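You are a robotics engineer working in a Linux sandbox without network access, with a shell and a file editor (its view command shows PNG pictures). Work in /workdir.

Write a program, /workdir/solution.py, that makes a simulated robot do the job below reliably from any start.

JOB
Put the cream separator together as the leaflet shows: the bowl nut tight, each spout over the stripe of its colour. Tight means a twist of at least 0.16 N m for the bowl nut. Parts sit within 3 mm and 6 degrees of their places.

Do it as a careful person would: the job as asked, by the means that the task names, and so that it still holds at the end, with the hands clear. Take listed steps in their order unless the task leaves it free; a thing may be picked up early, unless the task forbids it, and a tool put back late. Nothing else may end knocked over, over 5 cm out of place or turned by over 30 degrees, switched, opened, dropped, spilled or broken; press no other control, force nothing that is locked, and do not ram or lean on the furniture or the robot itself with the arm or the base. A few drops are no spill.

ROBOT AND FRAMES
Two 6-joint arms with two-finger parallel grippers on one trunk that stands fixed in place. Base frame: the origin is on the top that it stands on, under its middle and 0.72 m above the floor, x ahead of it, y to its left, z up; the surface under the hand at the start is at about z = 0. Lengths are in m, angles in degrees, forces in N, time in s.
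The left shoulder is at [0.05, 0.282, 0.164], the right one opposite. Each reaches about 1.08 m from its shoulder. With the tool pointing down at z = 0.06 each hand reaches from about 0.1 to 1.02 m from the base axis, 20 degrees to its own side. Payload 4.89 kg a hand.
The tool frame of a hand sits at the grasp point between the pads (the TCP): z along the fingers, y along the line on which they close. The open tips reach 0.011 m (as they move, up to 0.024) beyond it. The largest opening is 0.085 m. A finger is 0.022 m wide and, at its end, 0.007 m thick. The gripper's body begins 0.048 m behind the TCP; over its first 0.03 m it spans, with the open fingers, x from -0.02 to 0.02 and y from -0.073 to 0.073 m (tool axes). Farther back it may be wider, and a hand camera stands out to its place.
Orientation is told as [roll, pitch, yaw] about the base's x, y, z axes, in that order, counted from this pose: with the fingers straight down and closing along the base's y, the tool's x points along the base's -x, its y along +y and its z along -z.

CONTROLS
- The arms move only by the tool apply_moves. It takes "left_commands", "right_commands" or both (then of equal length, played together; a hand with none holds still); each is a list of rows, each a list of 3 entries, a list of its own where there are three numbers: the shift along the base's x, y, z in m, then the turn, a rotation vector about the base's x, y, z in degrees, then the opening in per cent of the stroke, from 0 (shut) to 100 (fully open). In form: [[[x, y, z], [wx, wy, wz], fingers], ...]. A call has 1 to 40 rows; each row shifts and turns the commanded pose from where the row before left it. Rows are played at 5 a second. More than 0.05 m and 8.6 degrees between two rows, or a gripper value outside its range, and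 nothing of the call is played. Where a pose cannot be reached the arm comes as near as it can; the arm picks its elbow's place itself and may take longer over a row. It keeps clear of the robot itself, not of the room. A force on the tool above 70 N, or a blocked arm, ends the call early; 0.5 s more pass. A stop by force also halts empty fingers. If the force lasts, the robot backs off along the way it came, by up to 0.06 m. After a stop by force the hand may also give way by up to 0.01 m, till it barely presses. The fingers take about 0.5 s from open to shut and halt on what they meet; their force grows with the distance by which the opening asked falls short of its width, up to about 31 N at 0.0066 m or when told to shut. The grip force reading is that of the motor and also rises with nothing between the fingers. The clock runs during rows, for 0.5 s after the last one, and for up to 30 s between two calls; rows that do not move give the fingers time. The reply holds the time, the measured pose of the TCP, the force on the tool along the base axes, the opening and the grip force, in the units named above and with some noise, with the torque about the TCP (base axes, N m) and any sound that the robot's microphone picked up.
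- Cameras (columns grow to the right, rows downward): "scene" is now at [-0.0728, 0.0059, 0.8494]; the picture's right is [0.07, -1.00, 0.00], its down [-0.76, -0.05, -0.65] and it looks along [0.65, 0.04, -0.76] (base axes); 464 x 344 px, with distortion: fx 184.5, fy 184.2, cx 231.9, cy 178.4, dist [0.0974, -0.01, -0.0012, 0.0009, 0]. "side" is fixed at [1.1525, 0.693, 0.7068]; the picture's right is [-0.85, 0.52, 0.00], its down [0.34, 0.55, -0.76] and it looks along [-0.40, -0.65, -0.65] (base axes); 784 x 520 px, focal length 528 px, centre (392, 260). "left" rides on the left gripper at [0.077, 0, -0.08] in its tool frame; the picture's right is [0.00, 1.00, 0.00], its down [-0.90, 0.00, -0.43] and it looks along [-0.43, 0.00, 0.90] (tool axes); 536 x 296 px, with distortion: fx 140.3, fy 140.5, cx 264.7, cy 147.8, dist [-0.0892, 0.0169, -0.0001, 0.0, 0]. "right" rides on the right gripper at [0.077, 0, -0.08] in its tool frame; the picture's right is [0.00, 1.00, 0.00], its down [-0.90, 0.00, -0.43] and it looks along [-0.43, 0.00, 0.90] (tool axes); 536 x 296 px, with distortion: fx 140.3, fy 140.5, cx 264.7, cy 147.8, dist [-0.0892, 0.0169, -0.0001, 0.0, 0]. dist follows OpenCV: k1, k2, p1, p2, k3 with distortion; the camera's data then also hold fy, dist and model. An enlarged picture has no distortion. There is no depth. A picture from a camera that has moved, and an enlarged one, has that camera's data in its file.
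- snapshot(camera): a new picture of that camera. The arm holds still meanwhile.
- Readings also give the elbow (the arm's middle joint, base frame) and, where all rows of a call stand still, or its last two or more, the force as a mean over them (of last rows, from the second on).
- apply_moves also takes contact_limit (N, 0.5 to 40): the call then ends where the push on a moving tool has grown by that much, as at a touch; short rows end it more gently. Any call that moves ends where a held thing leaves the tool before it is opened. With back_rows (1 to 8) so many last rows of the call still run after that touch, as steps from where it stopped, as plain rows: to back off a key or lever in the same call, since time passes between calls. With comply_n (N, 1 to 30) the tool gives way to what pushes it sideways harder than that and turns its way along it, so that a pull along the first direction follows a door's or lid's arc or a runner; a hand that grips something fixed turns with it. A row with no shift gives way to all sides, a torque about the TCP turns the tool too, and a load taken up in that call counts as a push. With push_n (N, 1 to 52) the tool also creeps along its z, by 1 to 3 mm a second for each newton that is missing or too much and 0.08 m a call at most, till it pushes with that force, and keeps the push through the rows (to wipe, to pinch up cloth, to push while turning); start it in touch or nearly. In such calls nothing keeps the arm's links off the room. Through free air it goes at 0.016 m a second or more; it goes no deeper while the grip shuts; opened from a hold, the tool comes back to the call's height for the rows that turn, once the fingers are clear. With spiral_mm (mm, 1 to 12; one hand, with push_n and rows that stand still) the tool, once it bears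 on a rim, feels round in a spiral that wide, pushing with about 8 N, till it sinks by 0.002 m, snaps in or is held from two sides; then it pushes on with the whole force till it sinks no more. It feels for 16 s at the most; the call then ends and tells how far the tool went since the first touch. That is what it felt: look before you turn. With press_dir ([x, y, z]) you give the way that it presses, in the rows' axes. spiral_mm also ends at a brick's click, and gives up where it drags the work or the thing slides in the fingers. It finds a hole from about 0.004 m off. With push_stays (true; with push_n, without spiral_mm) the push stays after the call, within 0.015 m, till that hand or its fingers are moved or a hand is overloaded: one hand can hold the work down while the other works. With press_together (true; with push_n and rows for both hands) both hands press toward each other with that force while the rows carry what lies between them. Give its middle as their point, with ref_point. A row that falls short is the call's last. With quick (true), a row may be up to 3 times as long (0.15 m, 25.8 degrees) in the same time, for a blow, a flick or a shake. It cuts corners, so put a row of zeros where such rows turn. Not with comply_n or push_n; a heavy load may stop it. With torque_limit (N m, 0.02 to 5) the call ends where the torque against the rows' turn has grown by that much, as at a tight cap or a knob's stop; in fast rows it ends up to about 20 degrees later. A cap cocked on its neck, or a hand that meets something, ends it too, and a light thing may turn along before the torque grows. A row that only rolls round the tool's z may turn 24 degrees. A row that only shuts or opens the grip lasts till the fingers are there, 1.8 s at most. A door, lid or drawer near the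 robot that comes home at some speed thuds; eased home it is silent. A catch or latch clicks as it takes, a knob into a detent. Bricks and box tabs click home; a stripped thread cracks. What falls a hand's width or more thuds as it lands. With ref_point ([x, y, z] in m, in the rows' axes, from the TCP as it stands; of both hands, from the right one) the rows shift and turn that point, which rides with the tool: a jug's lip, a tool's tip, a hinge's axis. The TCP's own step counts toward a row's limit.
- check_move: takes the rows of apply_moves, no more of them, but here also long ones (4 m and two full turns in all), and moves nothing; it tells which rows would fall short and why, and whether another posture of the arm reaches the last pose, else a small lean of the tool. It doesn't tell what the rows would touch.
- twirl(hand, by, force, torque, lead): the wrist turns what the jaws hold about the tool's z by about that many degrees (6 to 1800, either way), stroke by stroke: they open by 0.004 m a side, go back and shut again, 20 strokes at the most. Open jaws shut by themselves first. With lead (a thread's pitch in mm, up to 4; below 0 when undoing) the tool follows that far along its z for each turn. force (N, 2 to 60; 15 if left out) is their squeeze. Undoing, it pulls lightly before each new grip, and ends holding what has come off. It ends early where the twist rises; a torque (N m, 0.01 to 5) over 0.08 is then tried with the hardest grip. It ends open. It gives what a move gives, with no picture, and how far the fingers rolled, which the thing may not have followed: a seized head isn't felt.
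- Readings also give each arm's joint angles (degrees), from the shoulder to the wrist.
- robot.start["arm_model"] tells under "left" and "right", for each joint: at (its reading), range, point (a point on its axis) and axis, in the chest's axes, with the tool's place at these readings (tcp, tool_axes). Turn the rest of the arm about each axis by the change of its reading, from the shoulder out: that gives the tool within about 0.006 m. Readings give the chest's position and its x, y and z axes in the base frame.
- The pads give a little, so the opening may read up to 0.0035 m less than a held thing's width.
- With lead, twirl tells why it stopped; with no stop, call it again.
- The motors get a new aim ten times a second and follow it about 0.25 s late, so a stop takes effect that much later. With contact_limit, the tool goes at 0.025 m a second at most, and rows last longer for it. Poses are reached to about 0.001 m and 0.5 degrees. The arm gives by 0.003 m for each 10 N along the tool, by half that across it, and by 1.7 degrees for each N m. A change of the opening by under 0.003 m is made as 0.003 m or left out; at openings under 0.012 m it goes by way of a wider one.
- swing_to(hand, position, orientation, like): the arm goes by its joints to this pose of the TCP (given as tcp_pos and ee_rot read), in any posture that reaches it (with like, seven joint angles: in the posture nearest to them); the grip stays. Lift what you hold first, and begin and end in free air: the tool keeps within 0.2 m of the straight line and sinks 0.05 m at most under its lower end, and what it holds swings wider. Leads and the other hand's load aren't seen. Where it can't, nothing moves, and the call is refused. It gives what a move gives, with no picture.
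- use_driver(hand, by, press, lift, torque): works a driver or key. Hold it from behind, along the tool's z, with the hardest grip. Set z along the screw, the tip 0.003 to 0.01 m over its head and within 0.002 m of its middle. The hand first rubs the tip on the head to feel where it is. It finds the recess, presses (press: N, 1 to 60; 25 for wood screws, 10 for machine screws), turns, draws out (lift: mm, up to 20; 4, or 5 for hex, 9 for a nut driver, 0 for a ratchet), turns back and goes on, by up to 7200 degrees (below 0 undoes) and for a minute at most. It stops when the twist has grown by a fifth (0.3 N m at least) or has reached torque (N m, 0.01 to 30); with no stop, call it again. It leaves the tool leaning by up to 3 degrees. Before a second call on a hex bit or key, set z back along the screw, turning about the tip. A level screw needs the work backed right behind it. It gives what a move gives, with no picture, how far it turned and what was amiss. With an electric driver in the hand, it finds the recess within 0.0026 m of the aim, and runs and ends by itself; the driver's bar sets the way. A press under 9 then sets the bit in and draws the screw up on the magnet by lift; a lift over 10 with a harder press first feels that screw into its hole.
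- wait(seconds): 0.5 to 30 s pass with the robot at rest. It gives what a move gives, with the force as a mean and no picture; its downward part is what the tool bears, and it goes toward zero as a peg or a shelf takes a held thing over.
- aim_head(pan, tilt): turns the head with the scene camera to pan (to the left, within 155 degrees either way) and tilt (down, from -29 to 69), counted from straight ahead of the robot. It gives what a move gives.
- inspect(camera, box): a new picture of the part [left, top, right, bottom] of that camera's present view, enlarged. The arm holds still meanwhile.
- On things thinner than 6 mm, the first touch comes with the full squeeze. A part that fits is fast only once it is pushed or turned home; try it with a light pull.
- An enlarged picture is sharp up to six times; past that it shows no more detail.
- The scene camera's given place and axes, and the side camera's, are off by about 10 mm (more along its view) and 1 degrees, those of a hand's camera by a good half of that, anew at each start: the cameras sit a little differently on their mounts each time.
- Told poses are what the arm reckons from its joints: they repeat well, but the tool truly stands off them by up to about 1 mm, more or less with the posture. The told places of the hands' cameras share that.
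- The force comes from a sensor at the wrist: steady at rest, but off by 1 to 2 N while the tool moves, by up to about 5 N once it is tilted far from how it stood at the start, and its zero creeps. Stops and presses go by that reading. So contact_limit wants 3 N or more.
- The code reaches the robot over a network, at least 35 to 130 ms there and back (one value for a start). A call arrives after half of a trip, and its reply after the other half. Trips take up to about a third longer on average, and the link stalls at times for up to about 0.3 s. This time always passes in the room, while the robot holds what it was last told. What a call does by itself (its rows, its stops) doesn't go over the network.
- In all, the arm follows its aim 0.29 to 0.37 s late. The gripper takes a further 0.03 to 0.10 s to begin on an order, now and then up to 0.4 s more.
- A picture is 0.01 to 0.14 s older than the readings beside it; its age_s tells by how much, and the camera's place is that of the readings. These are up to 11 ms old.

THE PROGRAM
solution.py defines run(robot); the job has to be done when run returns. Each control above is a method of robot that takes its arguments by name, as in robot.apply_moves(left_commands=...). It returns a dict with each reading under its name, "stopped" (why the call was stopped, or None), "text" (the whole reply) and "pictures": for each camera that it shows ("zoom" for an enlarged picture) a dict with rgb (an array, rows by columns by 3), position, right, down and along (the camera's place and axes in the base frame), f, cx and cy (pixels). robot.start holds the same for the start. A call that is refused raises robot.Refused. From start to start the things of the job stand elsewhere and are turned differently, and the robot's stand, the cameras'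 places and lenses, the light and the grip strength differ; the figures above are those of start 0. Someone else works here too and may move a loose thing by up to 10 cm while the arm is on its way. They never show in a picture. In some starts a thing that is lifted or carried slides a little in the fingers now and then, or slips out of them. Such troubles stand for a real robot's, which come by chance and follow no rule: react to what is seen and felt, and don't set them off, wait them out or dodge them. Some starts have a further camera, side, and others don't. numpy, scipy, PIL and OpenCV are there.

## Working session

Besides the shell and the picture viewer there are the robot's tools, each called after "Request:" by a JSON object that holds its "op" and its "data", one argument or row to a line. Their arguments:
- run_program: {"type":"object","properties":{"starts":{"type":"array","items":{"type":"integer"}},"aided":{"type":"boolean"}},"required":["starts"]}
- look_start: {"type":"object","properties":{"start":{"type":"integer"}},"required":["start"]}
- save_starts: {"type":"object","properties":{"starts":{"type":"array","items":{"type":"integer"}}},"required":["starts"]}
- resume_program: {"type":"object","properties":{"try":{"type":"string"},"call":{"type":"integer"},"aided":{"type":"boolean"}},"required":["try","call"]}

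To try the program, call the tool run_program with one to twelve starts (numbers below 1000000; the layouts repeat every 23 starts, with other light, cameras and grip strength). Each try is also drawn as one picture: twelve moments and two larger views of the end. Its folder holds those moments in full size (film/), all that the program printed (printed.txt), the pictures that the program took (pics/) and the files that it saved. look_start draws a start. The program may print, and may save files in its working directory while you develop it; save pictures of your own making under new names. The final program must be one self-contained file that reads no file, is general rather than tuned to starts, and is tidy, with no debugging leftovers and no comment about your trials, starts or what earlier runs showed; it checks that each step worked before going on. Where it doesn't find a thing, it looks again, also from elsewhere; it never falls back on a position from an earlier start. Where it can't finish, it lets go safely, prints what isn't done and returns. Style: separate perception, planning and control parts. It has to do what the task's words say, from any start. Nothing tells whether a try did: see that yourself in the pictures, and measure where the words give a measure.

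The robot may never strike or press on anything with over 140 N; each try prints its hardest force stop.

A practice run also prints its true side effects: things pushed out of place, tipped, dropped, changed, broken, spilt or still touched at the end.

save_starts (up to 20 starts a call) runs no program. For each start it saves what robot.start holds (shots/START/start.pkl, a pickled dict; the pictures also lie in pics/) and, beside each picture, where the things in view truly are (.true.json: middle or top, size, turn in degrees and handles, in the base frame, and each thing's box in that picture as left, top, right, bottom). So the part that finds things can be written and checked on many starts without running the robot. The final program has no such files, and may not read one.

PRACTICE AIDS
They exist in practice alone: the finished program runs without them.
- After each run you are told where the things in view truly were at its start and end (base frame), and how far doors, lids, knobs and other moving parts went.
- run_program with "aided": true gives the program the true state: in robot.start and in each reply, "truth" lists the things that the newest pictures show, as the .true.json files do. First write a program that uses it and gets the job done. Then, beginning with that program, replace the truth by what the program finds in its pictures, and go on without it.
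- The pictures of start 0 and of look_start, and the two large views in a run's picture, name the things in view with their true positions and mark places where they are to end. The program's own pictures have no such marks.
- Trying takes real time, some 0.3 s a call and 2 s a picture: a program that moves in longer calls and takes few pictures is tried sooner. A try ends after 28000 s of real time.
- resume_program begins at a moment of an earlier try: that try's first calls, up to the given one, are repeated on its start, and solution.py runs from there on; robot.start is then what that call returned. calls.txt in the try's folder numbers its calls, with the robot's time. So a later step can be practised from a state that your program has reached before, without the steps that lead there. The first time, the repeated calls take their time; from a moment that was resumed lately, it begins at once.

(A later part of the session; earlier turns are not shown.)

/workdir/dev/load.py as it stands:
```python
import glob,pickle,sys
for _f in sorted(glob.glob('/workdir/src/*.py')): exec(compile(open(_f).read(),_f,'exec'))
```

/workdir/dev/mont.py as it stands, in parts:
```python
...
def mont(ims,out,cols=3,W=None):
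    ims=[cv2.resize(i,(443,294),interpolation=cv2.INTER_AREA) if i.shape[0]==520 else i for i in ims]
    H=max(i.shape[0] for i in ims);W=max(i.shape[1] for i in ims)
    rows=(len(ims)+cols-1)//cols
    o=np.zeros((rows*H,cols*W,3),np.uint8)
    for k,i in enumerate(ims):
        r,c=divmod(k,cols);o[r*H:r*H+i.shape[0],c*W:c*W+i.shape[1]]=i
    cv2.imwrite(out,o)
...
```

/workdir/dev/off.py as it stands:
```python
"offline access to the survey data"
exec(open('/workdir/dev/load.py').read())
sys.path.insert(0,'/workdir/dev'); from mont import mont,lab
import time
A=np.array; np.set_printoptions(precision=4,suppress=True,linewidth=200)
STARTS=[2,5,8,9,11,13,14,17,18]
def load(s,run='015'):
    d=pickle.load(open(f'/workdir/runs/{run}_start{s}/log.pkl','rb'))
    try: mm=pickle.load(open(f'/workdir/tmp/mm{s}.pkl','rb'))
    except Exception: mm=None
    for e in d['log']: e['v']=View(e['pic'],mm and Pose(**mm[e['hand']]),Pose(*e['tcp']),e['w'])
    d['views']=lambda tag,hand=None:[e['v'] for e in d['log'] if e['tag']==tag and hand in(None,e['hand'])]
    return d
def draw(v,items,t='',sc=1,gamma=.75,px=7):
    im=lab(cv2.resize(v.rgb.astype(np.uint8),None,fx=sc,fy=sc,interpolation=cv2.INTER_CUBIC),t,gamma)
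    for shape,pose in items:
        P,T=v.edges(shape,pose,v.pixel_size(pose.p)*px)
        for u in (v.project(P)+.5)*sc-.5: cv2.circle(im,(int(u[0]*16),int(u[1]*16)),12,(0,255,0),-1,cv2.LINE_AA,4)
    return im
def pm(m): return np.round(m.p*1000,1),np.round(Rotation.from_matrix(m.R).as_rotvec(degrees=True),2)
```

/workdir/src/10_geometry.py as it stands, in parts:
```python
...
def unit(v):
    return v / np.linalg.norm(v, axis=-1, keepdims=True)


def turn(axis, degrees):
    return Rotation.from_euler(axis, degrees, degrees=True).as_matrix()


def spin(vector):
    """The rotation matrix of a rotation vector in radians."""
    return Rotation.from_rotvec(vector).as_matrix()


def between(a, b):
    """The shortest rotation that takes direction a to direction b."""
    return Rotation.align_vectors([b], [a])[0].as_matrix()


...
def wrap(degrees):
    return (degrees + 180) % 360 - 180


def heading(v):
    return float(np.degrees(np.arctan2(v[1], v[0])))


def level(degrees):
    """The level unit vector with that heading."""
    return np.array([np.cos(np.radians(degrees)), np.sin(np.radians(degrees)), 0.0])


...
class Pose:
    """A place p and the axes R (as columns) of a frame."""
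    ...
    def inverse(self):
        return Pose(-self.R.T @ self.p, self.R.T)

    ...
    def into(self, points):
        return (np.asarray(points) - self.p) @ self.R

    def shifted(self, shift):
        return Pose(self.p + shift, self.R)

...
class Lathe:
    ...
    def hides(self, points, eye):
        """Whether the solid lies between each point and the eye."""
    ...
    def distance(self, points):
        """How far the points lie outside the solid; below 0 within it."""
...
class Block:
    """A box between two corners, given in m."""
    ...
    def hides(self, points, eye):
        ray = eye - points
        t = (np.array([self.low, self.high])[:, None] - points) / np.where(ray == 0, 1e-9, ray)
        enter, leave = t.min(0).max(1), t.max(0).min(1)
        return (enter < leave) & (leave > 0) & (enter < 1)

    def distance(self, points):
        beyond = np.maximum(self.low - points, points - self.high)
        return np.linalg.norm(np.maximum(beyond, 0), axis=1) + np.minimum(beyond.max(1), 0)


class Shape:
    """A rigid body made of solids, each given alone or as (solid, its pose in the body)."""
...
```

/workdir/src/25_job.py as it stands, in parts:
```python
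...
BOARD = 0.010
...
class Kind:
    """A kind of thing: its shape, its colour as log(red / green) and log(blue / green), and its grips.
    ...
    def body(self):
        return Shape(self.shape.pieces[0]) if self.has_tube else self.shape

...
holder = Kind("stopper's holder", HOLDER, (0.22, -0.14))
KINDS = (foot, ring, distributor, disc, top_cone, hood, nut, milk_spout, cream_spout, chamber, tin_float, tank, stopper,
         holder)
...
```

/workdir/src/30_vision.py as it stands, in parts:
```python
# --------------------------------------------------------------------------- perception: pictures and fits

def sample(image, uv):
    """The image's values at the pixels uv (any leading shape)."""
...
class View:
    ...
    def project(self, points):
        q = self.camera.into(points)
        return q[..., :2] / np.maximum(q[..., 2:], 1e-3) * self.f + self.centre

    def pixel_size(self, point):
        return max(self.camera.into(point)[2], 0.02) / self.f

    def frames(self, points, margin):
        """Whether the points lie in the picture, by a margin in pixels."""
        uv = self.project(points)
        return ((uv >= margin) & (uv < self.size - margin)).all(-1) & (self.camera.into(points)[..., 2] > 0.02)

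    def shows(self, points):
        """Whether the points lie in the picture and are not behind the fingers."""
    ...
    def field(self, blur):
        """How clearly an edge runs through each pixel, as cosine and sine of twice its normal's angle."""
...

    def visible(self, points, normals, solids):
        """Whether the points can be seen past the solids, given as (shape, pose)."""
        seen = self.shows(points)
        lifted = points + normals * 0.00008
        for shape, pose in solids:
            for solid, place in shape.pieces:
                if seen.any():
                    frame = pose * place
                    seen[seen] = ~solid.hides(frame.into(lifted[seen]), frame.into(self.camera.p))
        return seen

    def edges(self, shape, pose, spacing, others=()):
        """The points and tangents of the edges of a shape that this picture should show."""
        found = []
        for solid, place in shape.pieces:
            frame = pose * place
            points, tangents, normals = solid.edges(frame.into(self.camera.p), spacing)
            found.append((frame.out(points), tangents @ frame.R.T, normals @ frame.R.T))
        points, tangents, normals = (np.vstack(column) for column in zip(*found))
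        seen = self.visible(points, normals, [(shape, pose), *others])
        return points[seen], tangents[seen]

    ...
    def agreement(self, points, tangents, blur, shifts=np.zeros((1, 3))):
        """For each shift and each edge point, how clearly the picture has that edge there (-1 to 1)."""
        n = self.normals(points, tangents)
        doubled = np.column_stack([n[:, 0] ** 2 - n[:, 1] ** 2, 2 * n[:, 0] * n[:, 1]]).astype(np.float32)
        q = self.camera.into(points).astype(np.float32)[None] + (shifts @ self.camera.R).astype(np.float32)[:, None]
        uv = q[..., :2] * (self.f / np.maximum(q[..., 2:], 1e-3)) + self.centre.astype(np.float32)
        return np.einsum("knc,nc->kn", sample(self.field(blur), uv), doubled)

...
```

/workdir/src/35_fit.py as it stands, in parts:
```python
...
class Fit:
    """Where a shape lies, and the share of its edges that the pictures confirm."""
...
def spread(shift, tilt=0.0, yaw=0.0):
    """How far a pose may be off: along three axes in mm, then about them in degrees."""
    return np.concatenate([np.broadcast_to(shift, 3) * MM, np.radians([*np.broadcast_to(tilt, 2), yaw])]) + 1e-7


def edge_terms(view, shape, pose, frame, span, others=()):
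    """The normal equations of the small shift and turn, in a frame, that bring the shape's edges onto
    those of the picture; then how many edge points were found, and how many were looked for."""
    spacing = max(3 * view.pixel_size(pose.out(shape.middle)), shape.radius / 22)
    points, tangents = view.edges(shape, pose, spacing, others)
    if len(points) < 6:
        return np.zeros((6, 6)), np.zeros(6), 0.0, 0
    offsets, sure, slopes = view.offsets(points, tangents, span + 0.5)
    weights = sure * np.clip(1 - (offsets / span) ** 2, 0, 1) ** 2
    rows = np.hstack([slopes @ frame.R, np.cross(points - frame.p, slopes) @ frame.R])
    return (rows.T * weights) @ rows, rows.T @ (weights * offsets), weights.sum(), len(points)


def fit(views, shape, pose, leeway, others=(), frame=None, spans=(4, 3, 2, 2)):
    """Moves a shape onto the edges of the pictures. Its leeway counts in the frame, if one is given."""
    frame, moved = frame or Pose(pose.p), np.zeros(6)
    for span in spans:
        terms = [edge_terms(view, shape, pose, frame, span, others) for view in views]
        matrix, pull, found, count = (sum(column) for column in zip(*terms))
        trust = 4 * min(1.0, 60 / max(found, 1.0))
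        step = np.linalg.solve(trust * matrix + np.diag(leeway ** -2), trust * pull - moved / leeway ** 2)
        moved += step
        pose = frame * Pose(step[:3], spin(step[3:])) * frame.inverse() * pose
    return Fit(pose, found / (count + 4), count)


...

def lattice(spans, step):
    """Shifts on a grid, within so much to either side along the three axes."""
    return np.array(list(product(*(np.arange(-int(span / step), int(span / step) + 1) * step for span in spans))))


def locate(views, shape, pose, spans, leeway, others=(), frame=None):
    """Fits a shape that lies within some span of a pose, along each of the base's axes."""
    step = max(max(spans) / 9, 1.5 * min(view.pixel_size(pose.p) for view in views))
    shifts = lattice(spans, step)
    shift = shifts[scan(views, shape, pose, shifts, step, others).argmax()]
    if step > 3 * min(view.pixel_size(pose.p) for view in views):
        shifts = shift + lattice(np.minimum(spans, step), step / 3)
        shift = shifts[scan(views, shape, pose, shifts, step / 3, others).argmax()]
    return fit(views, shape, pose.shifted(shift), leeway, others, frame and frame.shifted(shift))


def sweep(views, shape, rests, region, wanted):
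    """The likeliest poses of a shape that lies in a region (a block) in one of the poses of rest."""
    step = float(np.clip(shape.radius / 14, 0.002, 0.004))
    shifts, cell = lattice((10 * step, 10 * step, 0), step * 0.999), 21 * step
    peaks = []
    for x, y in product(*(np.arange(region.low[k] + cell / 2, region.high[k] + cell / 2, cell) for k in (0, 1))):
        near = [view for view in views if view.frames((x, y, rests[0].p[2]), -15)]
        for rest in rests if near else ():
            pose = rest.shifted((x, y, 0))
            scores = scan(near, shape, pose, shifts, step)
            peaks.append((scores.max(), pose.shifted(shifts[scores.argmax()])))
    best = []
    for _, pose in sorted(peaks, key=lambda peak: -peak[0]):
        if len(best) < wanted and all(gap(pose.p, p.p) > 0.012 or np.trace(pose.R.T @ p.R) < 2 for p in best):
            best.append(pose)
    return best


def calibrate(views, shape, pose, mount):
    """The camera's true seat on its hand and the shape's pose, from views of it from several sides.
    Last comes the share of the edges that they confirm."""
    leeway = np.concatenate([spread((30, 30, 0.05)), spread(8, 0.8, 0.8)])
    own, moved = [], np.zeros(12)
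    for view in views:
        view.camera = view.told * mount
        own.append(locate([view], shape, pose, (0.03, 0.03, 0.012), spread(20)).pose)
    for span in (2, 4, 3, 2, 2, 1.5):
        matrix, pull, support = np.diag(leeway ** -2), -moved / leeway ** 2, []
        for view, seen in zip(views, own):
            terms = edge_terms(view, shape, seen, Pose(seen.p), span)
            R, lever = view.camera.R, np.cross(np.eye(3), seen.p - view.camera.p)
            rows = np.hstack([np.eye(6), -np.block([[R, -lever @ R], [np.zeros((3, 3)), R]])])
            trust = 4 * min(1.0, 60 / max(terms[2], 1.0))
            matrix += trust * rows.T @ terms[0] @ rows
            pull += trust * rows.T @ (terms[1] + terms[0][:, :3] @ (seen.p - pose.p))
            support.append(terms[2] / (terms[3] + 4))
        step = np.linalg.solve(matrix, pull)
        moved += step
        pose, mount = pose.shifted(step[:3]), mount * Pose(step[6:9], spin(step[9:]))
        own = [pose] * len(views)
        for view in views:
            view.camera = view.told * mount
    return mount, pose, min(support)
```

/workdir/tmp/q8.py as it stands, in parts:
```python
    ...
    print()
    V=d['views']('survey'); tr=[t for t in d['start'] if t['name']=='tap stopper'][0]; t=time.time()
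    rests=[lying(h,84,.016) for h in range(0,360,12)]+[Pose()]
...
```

View /workdir/tmp/a.png

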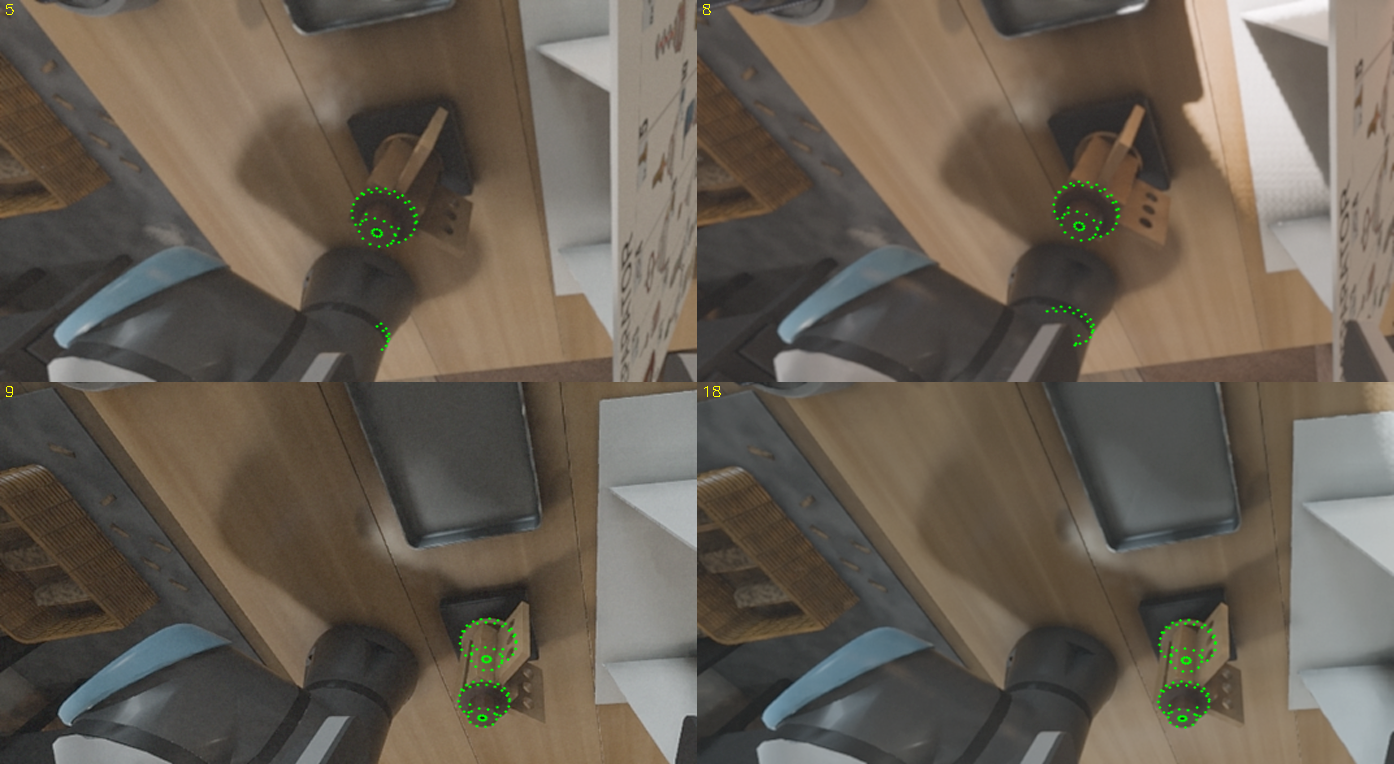

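```bash
cd /workdir && python3 - <<'E'
p='src/30_vision.py'; s=open(p).read()
old=s[s.index('    def visible('):s.index('    def edges(self, shape')]
new='''    def visible(self, points, normals, solids):
        """Whether the points can be seen past the solids, given as (shape, pose)."""
        seen = self.shows(points)
        lifted, rays = points + normals * 0.00008, unit(points - self.camera.p)
        for shape, pose in solids:
            aside = np.linalg.norm(np.cross(rays, pose.out(shape.middle) - self.camera.p), axis=1)
            for solid, place in shape.pieces:
                doubtful = seen & (aside < shape.radius)
                if doubtful.any():
                    frame = pose * place
                    seen[doubtful] = ~solid.hides(frame.into(lifted[doubtful]), frame.into(self.camera.p))
        return seen

'''
s=s.replace(old,new)
s=s.replace("perception: pictures and fits","perception: pictures")
open(p,'w').write(s)

p='src/35_fit.py'; s=open(p).read()
s='# --------------------------------------------------------------------------- perception: fitting shapes to pictures\n'+s
s=s.replace("spacing = max(3 * view.pixel_size(pose.out(shape.middle)), shape.radius / 22)","spacing = max(3 * view.pixel_size(frame.p), 0.0012)")
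old=s[s.index('def fit('):s.index('def lattice(')]
new='''def fit(views, shape, pose, leeway, others=(), frame=None, reach=0.002):
    """Moves a shape onto the pictures' edges that lie within some reach of its own. Its leeway counts
    in the frame, if one is given."""
    frame, moved = frame or Pose(pose.out(shape.middle)), np.zeros(6)
    for within in np.geomspace(reach, 0.0005, 3 + int(reach / 0.001)).tolist() + [0.0005]:
        spans = [np.clip(round(2 * within / view.pixel_size(frame.p)) / 2, 2, 20) for view in views]
        terms = [edge_terms(view, shape, pose, frame, span, others) for view, span in zip(views, spans)]
        matrix, pull, found, count = (sum(column) for column in zip(*terms))
        trust = 16 / np.mean(spans) ** 2 * min(1.0, 60 / max(found, 1.0))
        step = np.linalg.solve(trust * matrix + np.diag(leeway ** -2), trust * pull - moved / leeway ** 2)
        moved += step
        pose = frame * Pose(step[:3], spin(step[3:])) * frame.inverse() * pose
    return Fit(pose, found / (count + 4), count)


def scan(views, shape, pose, shifts, step, others=()):
    """How well the pictures agree with the shape at each shift of its pose."""
    total, count = np.zeros(len(shifts)), 12
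    for view in views:
        size = view.pixel_size(pose.out(shape.middle))
        points, tangents = view.edges(shape, pose, max(4 * size, min(shape.radius / 5, 0.012)), others)
        if len(points):
            total += view.agreement(points, tangents, 0.45 * step / size, shifts).sum(1)
            count += len(points)
    return total / count


'''
s=s.replace(old,new)
old=s[s.index('def locate('):s.index('def sweep(')]
new='''def locate(views, shape, poses, spans, leeway, others=(), frame=None):
    """Fits a shape that lies near one of some poses, within a span along each of the base's axes."""
    if not views:
        return Fit(poses[0], 0.0, 0)
    size = min(view.pixel_size(poses[0].out(shape.middle)) for view in views)
    step = max(max(spans) / 8, 1.5 * size)
    shifts = lattice(spans, step)
    scores = [scan(views, shape, pose, shifts, step, others) for pose in poses]
    fits = []
    for k in np.argsort([-score.max() for score in scores])[:3]:
        shift = shifts[scores[k].argmax()]
        fits.append(fit(views, shape, poses[k].shifted(shift), leeway, others, frame and frame.shifted(shift),
                        max(step, 0.001)))
    return max(fits, key=lambda found: found.support)


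'''
s=s.replace(old,new)
s=s.replace("own.append(locate([view], shape, pose, (0.03, 0.03, 0.012), spread(20)).pose)","own.append(locate([view], shape, [pose], (0.03, 0.03, 0.012), spread(20)).pose)")
open(p,'w').write(s)
E
cat > src/40_scene.py <<'E'
# --------------------------------------------------------------------------- perception: the scene

SEEN = 0.24
ENOUGH_EDGE = 25


@dataclass(eq=False)
class Thing:
    """A thing where it was last seen. It is lost once a picture shows that it is no longer there."""
    kind: Kind
    pose: Pose
    lost: bool = False
    misses: list = field(default_factory=list)

    @property
    def solid(self):
        return self.kind.shape, self.pose

    @property
    def middle(self):
        return self.pose.out(self.kind.body.middle)

    @property
    def points(self):
        return self.pose.out(self.kind.shape.skin)

    def clashes(self, other):
        """Whether the two cannot both be where they are thought to be."""
        return (gap(self.middle, other.middle) < 0.012
                or other.kind.shape.distance(other.pose.into(self.points)).min() < -0.002)


def hues(colours):
    logs = np.log(colours + 8)
    return logs[..., [0, 2]] - logs[..., [1]]


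def framing(views, point):
    return [view for view in views if view.frames(point, -15)]


def squared(kind, pose):
    """The same pose, with a turn about the part's own axis that does not depend on how it was found."""
    if kind.has_tube:
        return pose
    if pose.tilt < 45:
        return Pose(pose.p, between(UP, pose.axis))
    return Pose(pose.p, turn("z", heading(pose.axis)) @ turn("y", pose.tilt))


def rest_leeway(kind, pose):
    if pose.tilt > 1:
        return spread((4, 4, 4), 6, 6)
    return spread((4, 4, 1.2), 0, 4 * kind.has_tube)


def rated(views, kind, found, others=()):
    """A fit whose support also counts how well the colour matches."""
    colours = np.vstack([view.colours(kind.shape, found.pose, others) for view in views] + [np.zeros((0, 3))])
    off = np.linalg.norm(np.median(hues(colours), axis=0) - kind.hue) if len(colours) else 1.0
    return Fit(squared(kind, found.pose), found.support * np.exp(-0.5 * (max(0.0, off - 0.12) / 0.14) ** 2), found.count)


def aligned(views, shape, pose):
    """The turn of an upright spout about its axis at which the pictures show its tube."""
    tube = Shape(shape.pieces[1])
    poses = [Pose(pose.p, turn("z", yaw)) for yaw in range(0, 360, 2)]
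    return max(poses, key=lambda turned: scan(views, tube, turned, np.zeros((1, 3)), 0.003, [(shape, turned)])[0])


def candidates(views, kind, region, rests=None):
    """The likeliest places of a kind of thing in a region, the best first."""
    found = []
    for pose in sweep(views, kind.body, rests or kind.rests, region, kind.count + 5):
        near = framing(views, pose.out(kind.body.middle)) or views
        if kind.has_tube:
            pose = aligned(near, kind.shape, fit(near, kind.body, pose, rest_leeway(kind, pose), reach=0.004).pose)
        found.append(rated(near, kind, fit(near, kind.shape, pose, rest_leeway(kind, pose), reach=0.004)))
    return sorted(found, key=lambda one: -one.support)


def find_leaflet(views):
    poses = [Pose((0.55, -0.35, 0), turn("z", yaw) @ turn("y", -30)) for yaw in range(-12, 13, 4)]
    shifts = lattice((0.12, 0.25, 0), 0.005)
    scores = np.array([scan(views, LEAFLET, pose, shifts, 0.005) for pose in poses])
    k, j = np.unravel_index(scores.argmax(), scores.shape)
    return fit(views, LEAFLET, poses[k].shifted(shifts[j]), spread((10, 10, 1), 1, 3), reach=0.006)


def find_stripes(views, stand, others):
    """The headings of the blue and of the yellow stripe on the stand's shoulder; None for one not seen whole."""
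    outward = np.array([level(degrees) for degrees in range(360)])
    total, seen = np.zeros((360, 2)), np.zeros(360)
    for view, (radius, height) in product(views, ((0.061, 0.060), (0.0595, 0.063), (0.058, 0.066))):
        points, normals = stand.p + outward * radius + UP * height, unit(outward + UP * 0.5)
        shown = view.visible(points, normals, others) & ((unit(view.camera.p - points) * normals).sum(1) > 0.15)
        total[shown] += hues(sample(view.rgb, view.project(points[shown])))
        seen += shown
    hue = total / np.maximum(seen, 1)[:, None]
    hue -= np.median(hue[seen > 0], axis=0) if seen.any() else 0
    stripes = {}
    for kind in (milk_spout, cream_spout):
        wanted = np.subtract(kind.hue, base.hue)
        likeness = np.where(seen > 0, np.clip(2 * (hue @ wanted) / (wanted @ wanted) - np.abs(
            hue @ wanted[::-1] * [1, -1] / (wanted @ wanted) if False else 0), 0, 1), 0)
        stripes[kind] = None
    return stripes
E
python3 - <<'E'
exec(open('/workdir/dev/off.py').read())
import matplotlib
E
python3 - <<'E'
exec(open('/workdir/dev/off.py').read())
rows=[]
for s in STARTS:
    d=load(s); V=d['views']('cal','left'); W=pickle.load(open('tmp/where.pkl','rb'))
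    stand=locate(V,BASE,[Pose(d['B'])],(.004,.004,0),spread((2,2,.5))).pose
    outward = np.array([level(degrees) for degrees in range(360)])
    strip=[]
    for (radius,height) in ((.062,.05),(.062,.057),(0.061, 0.060), (0.0595, 0.063), (0.058, 0.066),(.056,.068),(.052,.0702)):
        total, seen = np.zeros((360, 3)), np.zeros(360)
        for view in V:
            points, normals = stand.p + outward * radius + UP * height, unit(outward + UP * 0.5)
            shown = view.shows(points) & ((unit(view.camera.p - points) * normals).sum(1) > 0.15)
            total[shown] += sample(view.rgb, view.project(points[shown])); seen+=shown
        c=total/np.maximum(seen,1)[:,None]; strip.append(c)
        if radius==.0595: h=hues(c); print(s,'red',np.round(np.median(h,0),2),'at 90',np.round(h[90],2),'at 270',np.round(h[270],2))
    rows.append(cv2.resize(lab(np.clip(A(strip),0,255).astype(np.uint8),'',.6),None,fx=3,fy=8,interpolation=cv2.INTER_NEAREST))
mont([np.pad(r,((0,6),(0,0),(0,0))) for r in rows],'tmp/a.png',1)
E
```

```text
2 red [ 0.65 -0.25] at 90 [ 0.16 -0.31] at 270 [-0.16  0.07]
5 red [ 0.58 -0.23] at 90 [ 0.19 -0.36] at 270 [-0.19  0.13]
8 red [ 0.44 -0.28] at 90 [ 0.25 -0.36] at 270 [-0.09  0.12]
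9 red [ 0.69 -0.28] at 90 [ 0.31 -0.51] at 270 [-0.02  0.07]
11 red [ 0.64 -0.29] at 90 [ 0.09 -0.13] at 270 [-0.01  0.  ]
13 red [ 0.54 -0.24] at 90 [ 0.11 -0.25] at 270 [-0.16  0.15]
14 red [ 0.37 -0.24] at 90 [ 0.   -0.04] at 270 [-0.08  0.05]
17 red [ 0.62 -0.27] at 90 [ 0.17 -0.45] at 270 [-0.13  0.08]
18 red [ 0.45 -0.27] at 90 [ 0.21 -0.28] at 270 [-0.1   0.11]Traceback (most recent call last):
  File "<stdin>", line 2, in <module>
ModuleNotFoundError: No module named 'matplotlib'
```

View /workdir/tmp/a.png

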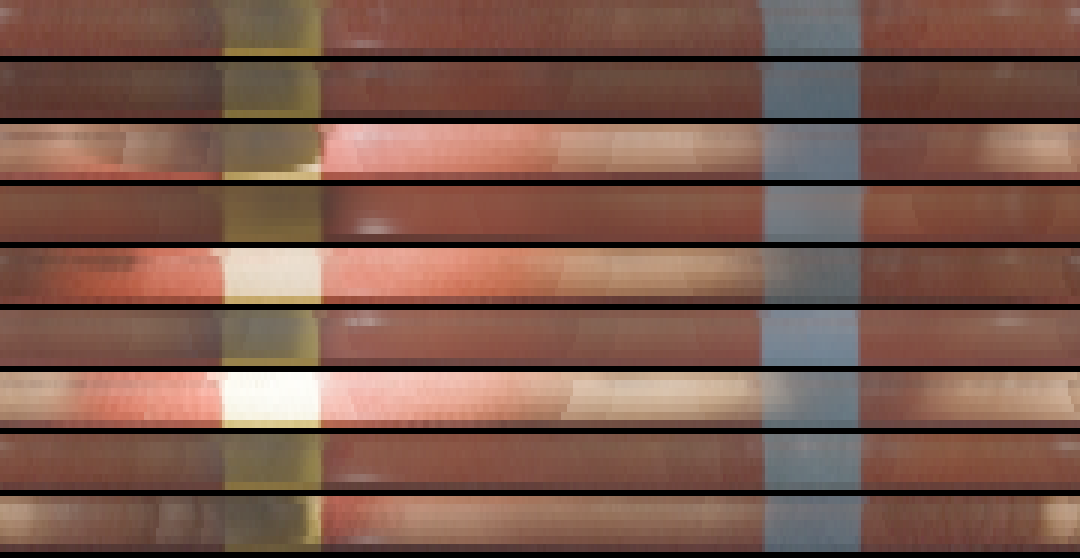

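```bash
cd /workdir && python3 - <<'E'
p='src/40_scene.py'; s=open(p).read()
s=s[:s.index('def find_stripes')]+'''def find_stripes(views, stand, solids):
    """The headings of the blue and the yellow stripe on the stand's red shoulder, or None."""
    outward = np.array([level(degrees) for degrees in range(360)])
    fading, blueness = np.zeros((2, 360)), np.zeros((2, 360))
    for view, (radius, height, slope) in product(views, STRIPE_RINGS):
        points, normals = stand.p + outward * radius + UP * height, unit(outward * slope + UP)
        shown = view.visible(points + normals * 0.001, normals, solids)
        shown &= (unit(view.camera.p - points) * normals).sum(1) > 0.2
        red, blue = hues(sample(view.rgb, view.project(points))).T
        blueness += [blue * shown, shown]
        for k in (1, 2, 3):
            both = np.roll(shown, k) & np.roll(shown, -k)
            fading += [(np.roll(red, k) - np.roll(red, -k)) * both, both]
    fading, blueness = (total / np.maximum(count, 1) for total, count in (fading, blueness))
    sides = np.maximum([np.roll(fading, STRIPE_WIDTH // 2), -np.roll(fading, -STRIPE_WIDTH // 2)], 0)
    scores = np.sqrt(sides.prod(0))
    first = scores.argmax()
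    second = (scores * (np.abs(wrap(np.arange(360) - first)) > STRIPE_WIDTH)).argmax()
    (less, yellow), (more, blue) = sorted((np.roll(blueness, 12 - k)[:25].mean(), k) for k in (first, second))
    return {milk_spout: blue, cream_spout: yellow} if scores[second] > 0.07 and more - less > 0.08 else None


class Scene:
    """What is known of the table: the loose things, the stack from the stand up, and what never moves."""

    def __init__(self):
        self.loose, self.stack, self.fixed, self.keep_outs = [], [], [], []
        self.spots, self.stripes = [], None

    def solids(self, *without):
        return self.fixed + [thing.solid for thing in self.stack + self.loose if thing not in without]

    def is_new(self, thing, *without):
        return not any(thing.clashes(other) for other in self.stack + self.loose if other not in without)

    def add_loose(self, views, region):
        """Adds the things that the pictures show and that are not known yet."""
        def room_for(kind):
            return sum(thing.kind is kind for thing in self.loose) < kind.count

        offers = [(found, kind) for kind in KINDS if room_for(kind) for found in candidates(views, kind, region)]
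        for found, kind in sorted(offers, key=lambda offer: -offer[0].support):
            thing = Thing(kind, found.pose)
            if found.support > SEEN and room_for(kind) and self.is_new(thing):
                self.loose.append(thing)
                if kind.perch:
                    self.fixed.append((kind.perch, Pose((*thing.pose.p[:2], BOARD))))

    def missing(self):
        return [kind.name for kind in KINDS if kind.grips and sum(t.kind is kind for t in self.loose) < kind.count]

    def mark_board(self):
        """Takes the ground between the things for the board, and keeps the arms off the rest of the table."""
        places = np.array([thing.pose.p[:2] for thing in self.stack + self.loose if thing.kind is not stopper])
        outline = cv2.convexHull(places.astype(np.float32))
        self.spots = [spot for spot in self.stack[0].pose.p + lattice((0.5, 0.8, 0), 0.03)
                      if cv2.pointPolygonTest(outline, spot[:2].tolist(), True) > 0.015]
        for low, high in (((0.19, -0.19, 0), (0.33, 0.26, 0.125)), ((0.3, places[:, 1].max() + 0.15, 0), (1.1, 1.2, 0.16))):
            self.keep_outs.append((Shape(Block(low, high), spacing=0.1), Pose()))

    def confirm(self, views, thing, span=0.008):
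        """Whether the pictures show a thing near its place, which is then set right; None if they can't tell."""
        kind, others = thing.kind, self.solids(thing)
        found = locate(views, kind.shape, [thing.pose], (span, span, 0), rest_leeway(kind, thing.pose), others)
        if found.count < ENOUGH_EDGE:
            return None
        found = rated(views, kind, found, others)
        if found.support > SEEN:
            thing.pose = found.pose
        return found.support > SEEN

    def search(self, views, thing, region):
        """Whether the pictures show a lost thing somewhere in a region, where it is then taken to be."""
        kind, best = thing.kind, Fit(thing.pose, SEEN, 0)
        rests = kind.rests if kind.poses else [Pose(UP * height) for height in {0.0, BOARD, kind.rests[0].p[2]}]
        for rest in [rests] if kind.poses else [[rest] for rest in rests]:
            for found in candidates(views, kind, region, rest):
                there = Thing(kind, found.pose)
                found.support *= 0.7 ** sum(gap(there.middle, miss) < 0.008 for miss in thing.misses)
                if found.support > best.support and self.is_new(there, thing):
                    best = found
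        thing.pose, thing.lost = best.pose, not best.count
        return not thing.lost

    def sight_stack(self, views, others=()):
        """Whether the pictures show the stack near its place, which is then set right."""
        origin = self.stack[0].pose
        shape = Shape(*((solid, origin.inverse() * thing.pose * place)
                        for thing in self.stack for solid, place in thing.kind.shape.pieces), spacing=0.02)
        found = locate(views, shape, [origin], (0.004, 0.004, 0), spread((1.5, 1.5, 0.7)), others, Pose(self.stack[-1].middle))
        if found.count < ENOUGH_EDGE or found.support < SEEN:
            return False
        shift = found.pose.p - origin.p
        for thing in self.stack:
            thing.pose = thing.pose.shifted(shift)
        return True

    def seat(self, step):
        """The pose that a step's part is to end in."""
        onto = next(thing for thing in self.stack if thing.kind is step.onto)
        yaw = self.stripes[step.kind] if step.kind.has_tube else 0
        return Pose((*onto.pose.p[:2], self.stack[0].pose.p[2] + step.seat), turn("z", yaw))
'''
s=s.replace("ENOUGH_EDGE = 25\n","ENOUGH_EDGE = 25\nSTRIPE_WIDTH = 32\nSTRIPE_RINGS = ((0.0595, 0.063, 2), (0.058, 0.066, 1.5), (0.053, 0.0702, 0), (0.0505, 0.0702, 0))\n")
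open(p,'w').write(s)
p='src/25_job.py'; s=open(p).read()
s=s.replace('''KINDS = (''','''dasher = Kind("dasher", DASHER, (0.19, -0.12), poses=(Pose(),))
KINDS = (''')
open(p,'w').write(s)
E
cat > tmp/t1.py <<'E'
exec(open('/workdir/dev/off.py').read())
REG=Block((.46,-.68,0),(1.04,.55,0))
for s in STARTS[int(sys.argv[1])::2]:
    d=load(s); t=time.time(); sc=Scene(); V=d['views']('survey')
    c=candidates(V,base,REG); sc.stack.append(Thing(base,c[0].pose))
    st=[find_stripes(d['views']('cal',h)[a:b],c[0].pose,[sc.stack[0].solid]) for h,a,b in(('left',0,1),('right',0,1),('right',1,3),('left',2,3))]
    sc.add_loose(V,REG); lf=find_leaflet(d['views']('leaf'))
    print(s,round(time.time()-t),'base',round(c[0].support,2),round(c[1].support,2),[x and list(map(int,x.values())) for x in st],'missing',sc.missing(),'leaf',round(lf.support,2),np.round(lf.pose.p-d['B'],3))
    bad=[]
    for th in sc.loose:
        e=min(np.linalg.norm(th.pose.out(th.kind.shape.middle)-t['centre']) for t in d['start'])
        f=rated(framing(V,th.middle),th.kind,fit(framing(V,th.middle),th.kind.shape,th.pose,rest_leeway(th.kind,th.pose)))
        bad.append(f'{th.kind.name.split()[-1][:5]} {f.support:.2f}'+(f'/{e*1000:.0f}' if e>.0025 and th.kind not in(holder,nut,cream_spout,chamber,tin_float) else ''))
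    print('    ',' '.join(bad))
    pickle.dump(dict(base=vars(c[0].pose),leaf=vars(lf.pose),loose=[(t.kind.name,vars(t.pose)) for t in sc.loose],model=d['model'],chest=d['chest']),open(f'tmp/scene{s}.pkl','wb'))
E
(OMP_NUM_THREADS=1 python3 tmp/t1.py 0 > tmp/o1.txt 2>&1 &) ; OMP_NUM_THREADS=1 python3 tmp/t1.py 1; sleep 30; cat tmp/o1.txt
```

```text
5 110 base 0.54 0.2 [[270, 90], [270, 90], [270, 90], [270, 90]] missing [] leaf 0.71 [-0.187 -0.216 -0.005]
     tank 0.86 disc 0.79 disc 0.75 disc 0.75 disc 0.75 disc 0.75 disc 0.75 spout 0.74 disc 0.74 disc 0.74 cone 0.73 spout 0.71/3 nut 0.70 ring 0.68 hood 0.62 chamb 0.62 distr 0.61/3 float 0.56 foot 0.55 holde 0.49 stopp 0.50/213
9 108 base 0.49 0.08 [[271, 90], [270, 90], [270, 90], [271, 91]] missing [] leaf 0.64 [-0.184 -0.152 -0.008]
     disc 0.79 disc 0.76 disc 0.76 disc 0.75 disc 0.75 ring 0.75 disc 0.72 cone 0.69 disc 0.68 disc 0.68/3 hood 0.68 stopp 0.68/333 nut 0.65 distr 0.63 foot 0.58 spout 0.53 chamb 0.52 tank 0.52 float 0.48 spout 0.41/4 holde 0.39
13 123 base 0.54 0.1 [[270, 89], [272, 89], [273, 89], [271, 89]] missing [] leaf 0.66 [-0.178 -0.235 -0.002]
     tank 0.73 spout 0.69 ring 0.69/3 disc 0.57 spout 0.56 cone 0.56/3 stopp 0.54/4 disc 0.54/3 holde 0.53 hood 0.53/3 disc 0.52/4 nut 0.54 disc 0.51/3 float 0.48 disc 0.48/3 disc 0.47 disc 0.47 disc 0.44/3 chamb 0.43 foot 0.42 distr 0.37/3
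17 123 base 0.55 0.2 [[271, 90], [270, 90], [270, 90], [272, 90]] missing [] leaf 0.85 [-0.187 -0.163 -0.004]
     ring 0.81 disc 0.80 disc 0.79 disc 0.79 disc 0.78 disc 0.78 disc 0.78 cone 0.77 disc 0.76 disc 0.76 nut 0.73 hood 0.68 distr 0.67 foot 0.62 tank 0.62 spout 0.57 spout 0.54 chamb 0.50 float 0.45 holde 0.42 stopp 0.42/354
2 113 base 0.5 0.16 [[269, 92], [270, 91], [270, 91], [270, 91]] missing [] leaf 0.66 [-0.193 -0.169 -0.012]
     ring 0.73/3 disc 0.70/3 hood 0.63 spout 0.62 disc 0.62/3 disc 0.61/4 disc 0.60 disc 0.60/4 disc 0.57 foot 0.54 disc 0.54/3 stopp 0.51/240 spout 0.50 tank 0.50 disc 0.49 float 0.47 distr 0.45 nut 0.44 cone 0.47 chamb 0.42 holde 0.38
8 116 base 0.6 0.23 [[270, 90], [270, 91], [270, 90], [270, 90]] missing [] leaf 0.64 [-0.17  -0.186 -0.013]
     tank 0.83 spout 0.76 disc 0.71/3 ring 0.70/3 disc 0.69 disc 0.69 disc 0.67 disc 0.67 disc 0.64 disc 0.63 spout 0.59 cone 0.59 chamb 0.59 disc 0.58 float 0.58 holde 0.56 hood 0.57 distr 0.54 nut 0.53 stopp 0.53 foot 0.48
11 120 base 0.46 0.21 [[270, 91], [268, 92], [268, 92], [269, 91]] missing [] leaf 0.64 [-0.179 -0.23  -0.011]
     disc 0.78 disc 0.76 disc 0.76 ring 0.73/3 tank 0.73 disc 0.72 disc 0.72 disc 0.71 disc 0.71 disc 0.71 cone 0.68 hood 0.66 foot 0.56 spout 0.56 spout 0.52 nut 0.47 holde 0.46 stopp 0.46 chamb 0.45 float 0.43 distr 0.41
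14 123 base 0.61 0.11 [[271, 89], [270, 89], [271, 89], [271, 89]] missing [] leaf 0.78 [-0.197 -0.149 -0.003]
Traceback (most recent call last):
  File "/workdir/tmp/t1.py", line 12, in <module>
    f=rated(framing(V,th.middle),th.kind,fit(framing(V,th.middle),th.kind.shape,th.pose,rest_leeway(th.kind,th.pose)))
                                         ~~~^^^^^^^^^^^^^^^^^^^^^^^^^^^^^^^^^^^^^^^^^^^^^^^^^^^^^^^^^^^^^^^^^^^^^^^^^
  File "/workdir/src/35_fit.py", line 37, in fit
    matrix, pull, found, count = (sum(column) for column in zip(*terms))
    ^^^^^^^^^^^^^^^^^^^^^^^^^^
ValueError: not enough values to unpack (expected 4, got 0)
```

```bash
cd /workdir && cat > tmp/t2.py <<'E'
exec(open('/workdir/dev/off.py').read())
ims=[]
for s in (5,9,17,2,8,13):
    d=load(s); V=d['views']('survey'); sc=pickle.load(open(f'tmp/scene{s}.pkl','rb'))
    p=Pose(**dict(sc['loose'])['stopper']); tr=[t for t in d['start'] if t['name']=='tap stopper'][0]
    for c,items in ((p.out(STOPPER.middle),[(STOPPER,p)]),(A(tr['centre']),[])):
        v=max(V,key=lambda v:-np.abs((v.project(c)-v.size/2)/v.size).max()); im=draw(v,items,'',2,.7,4); u=(v.project(c)*2).astype(int)
        im=np.pad(im,((150,150),(150,150),(0,0)))[u[1]:u[1]+300,u[0]:u[0]+300]; ims.append(np.ascontiguousarray(im)); cv2.putText(ims[-1],str(s),(4,14),0,.5,(0,255,255))
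mont(ims,'tmp/a.png',4)
E
python3 tmp/t2.py
```

```text
(no output)
```

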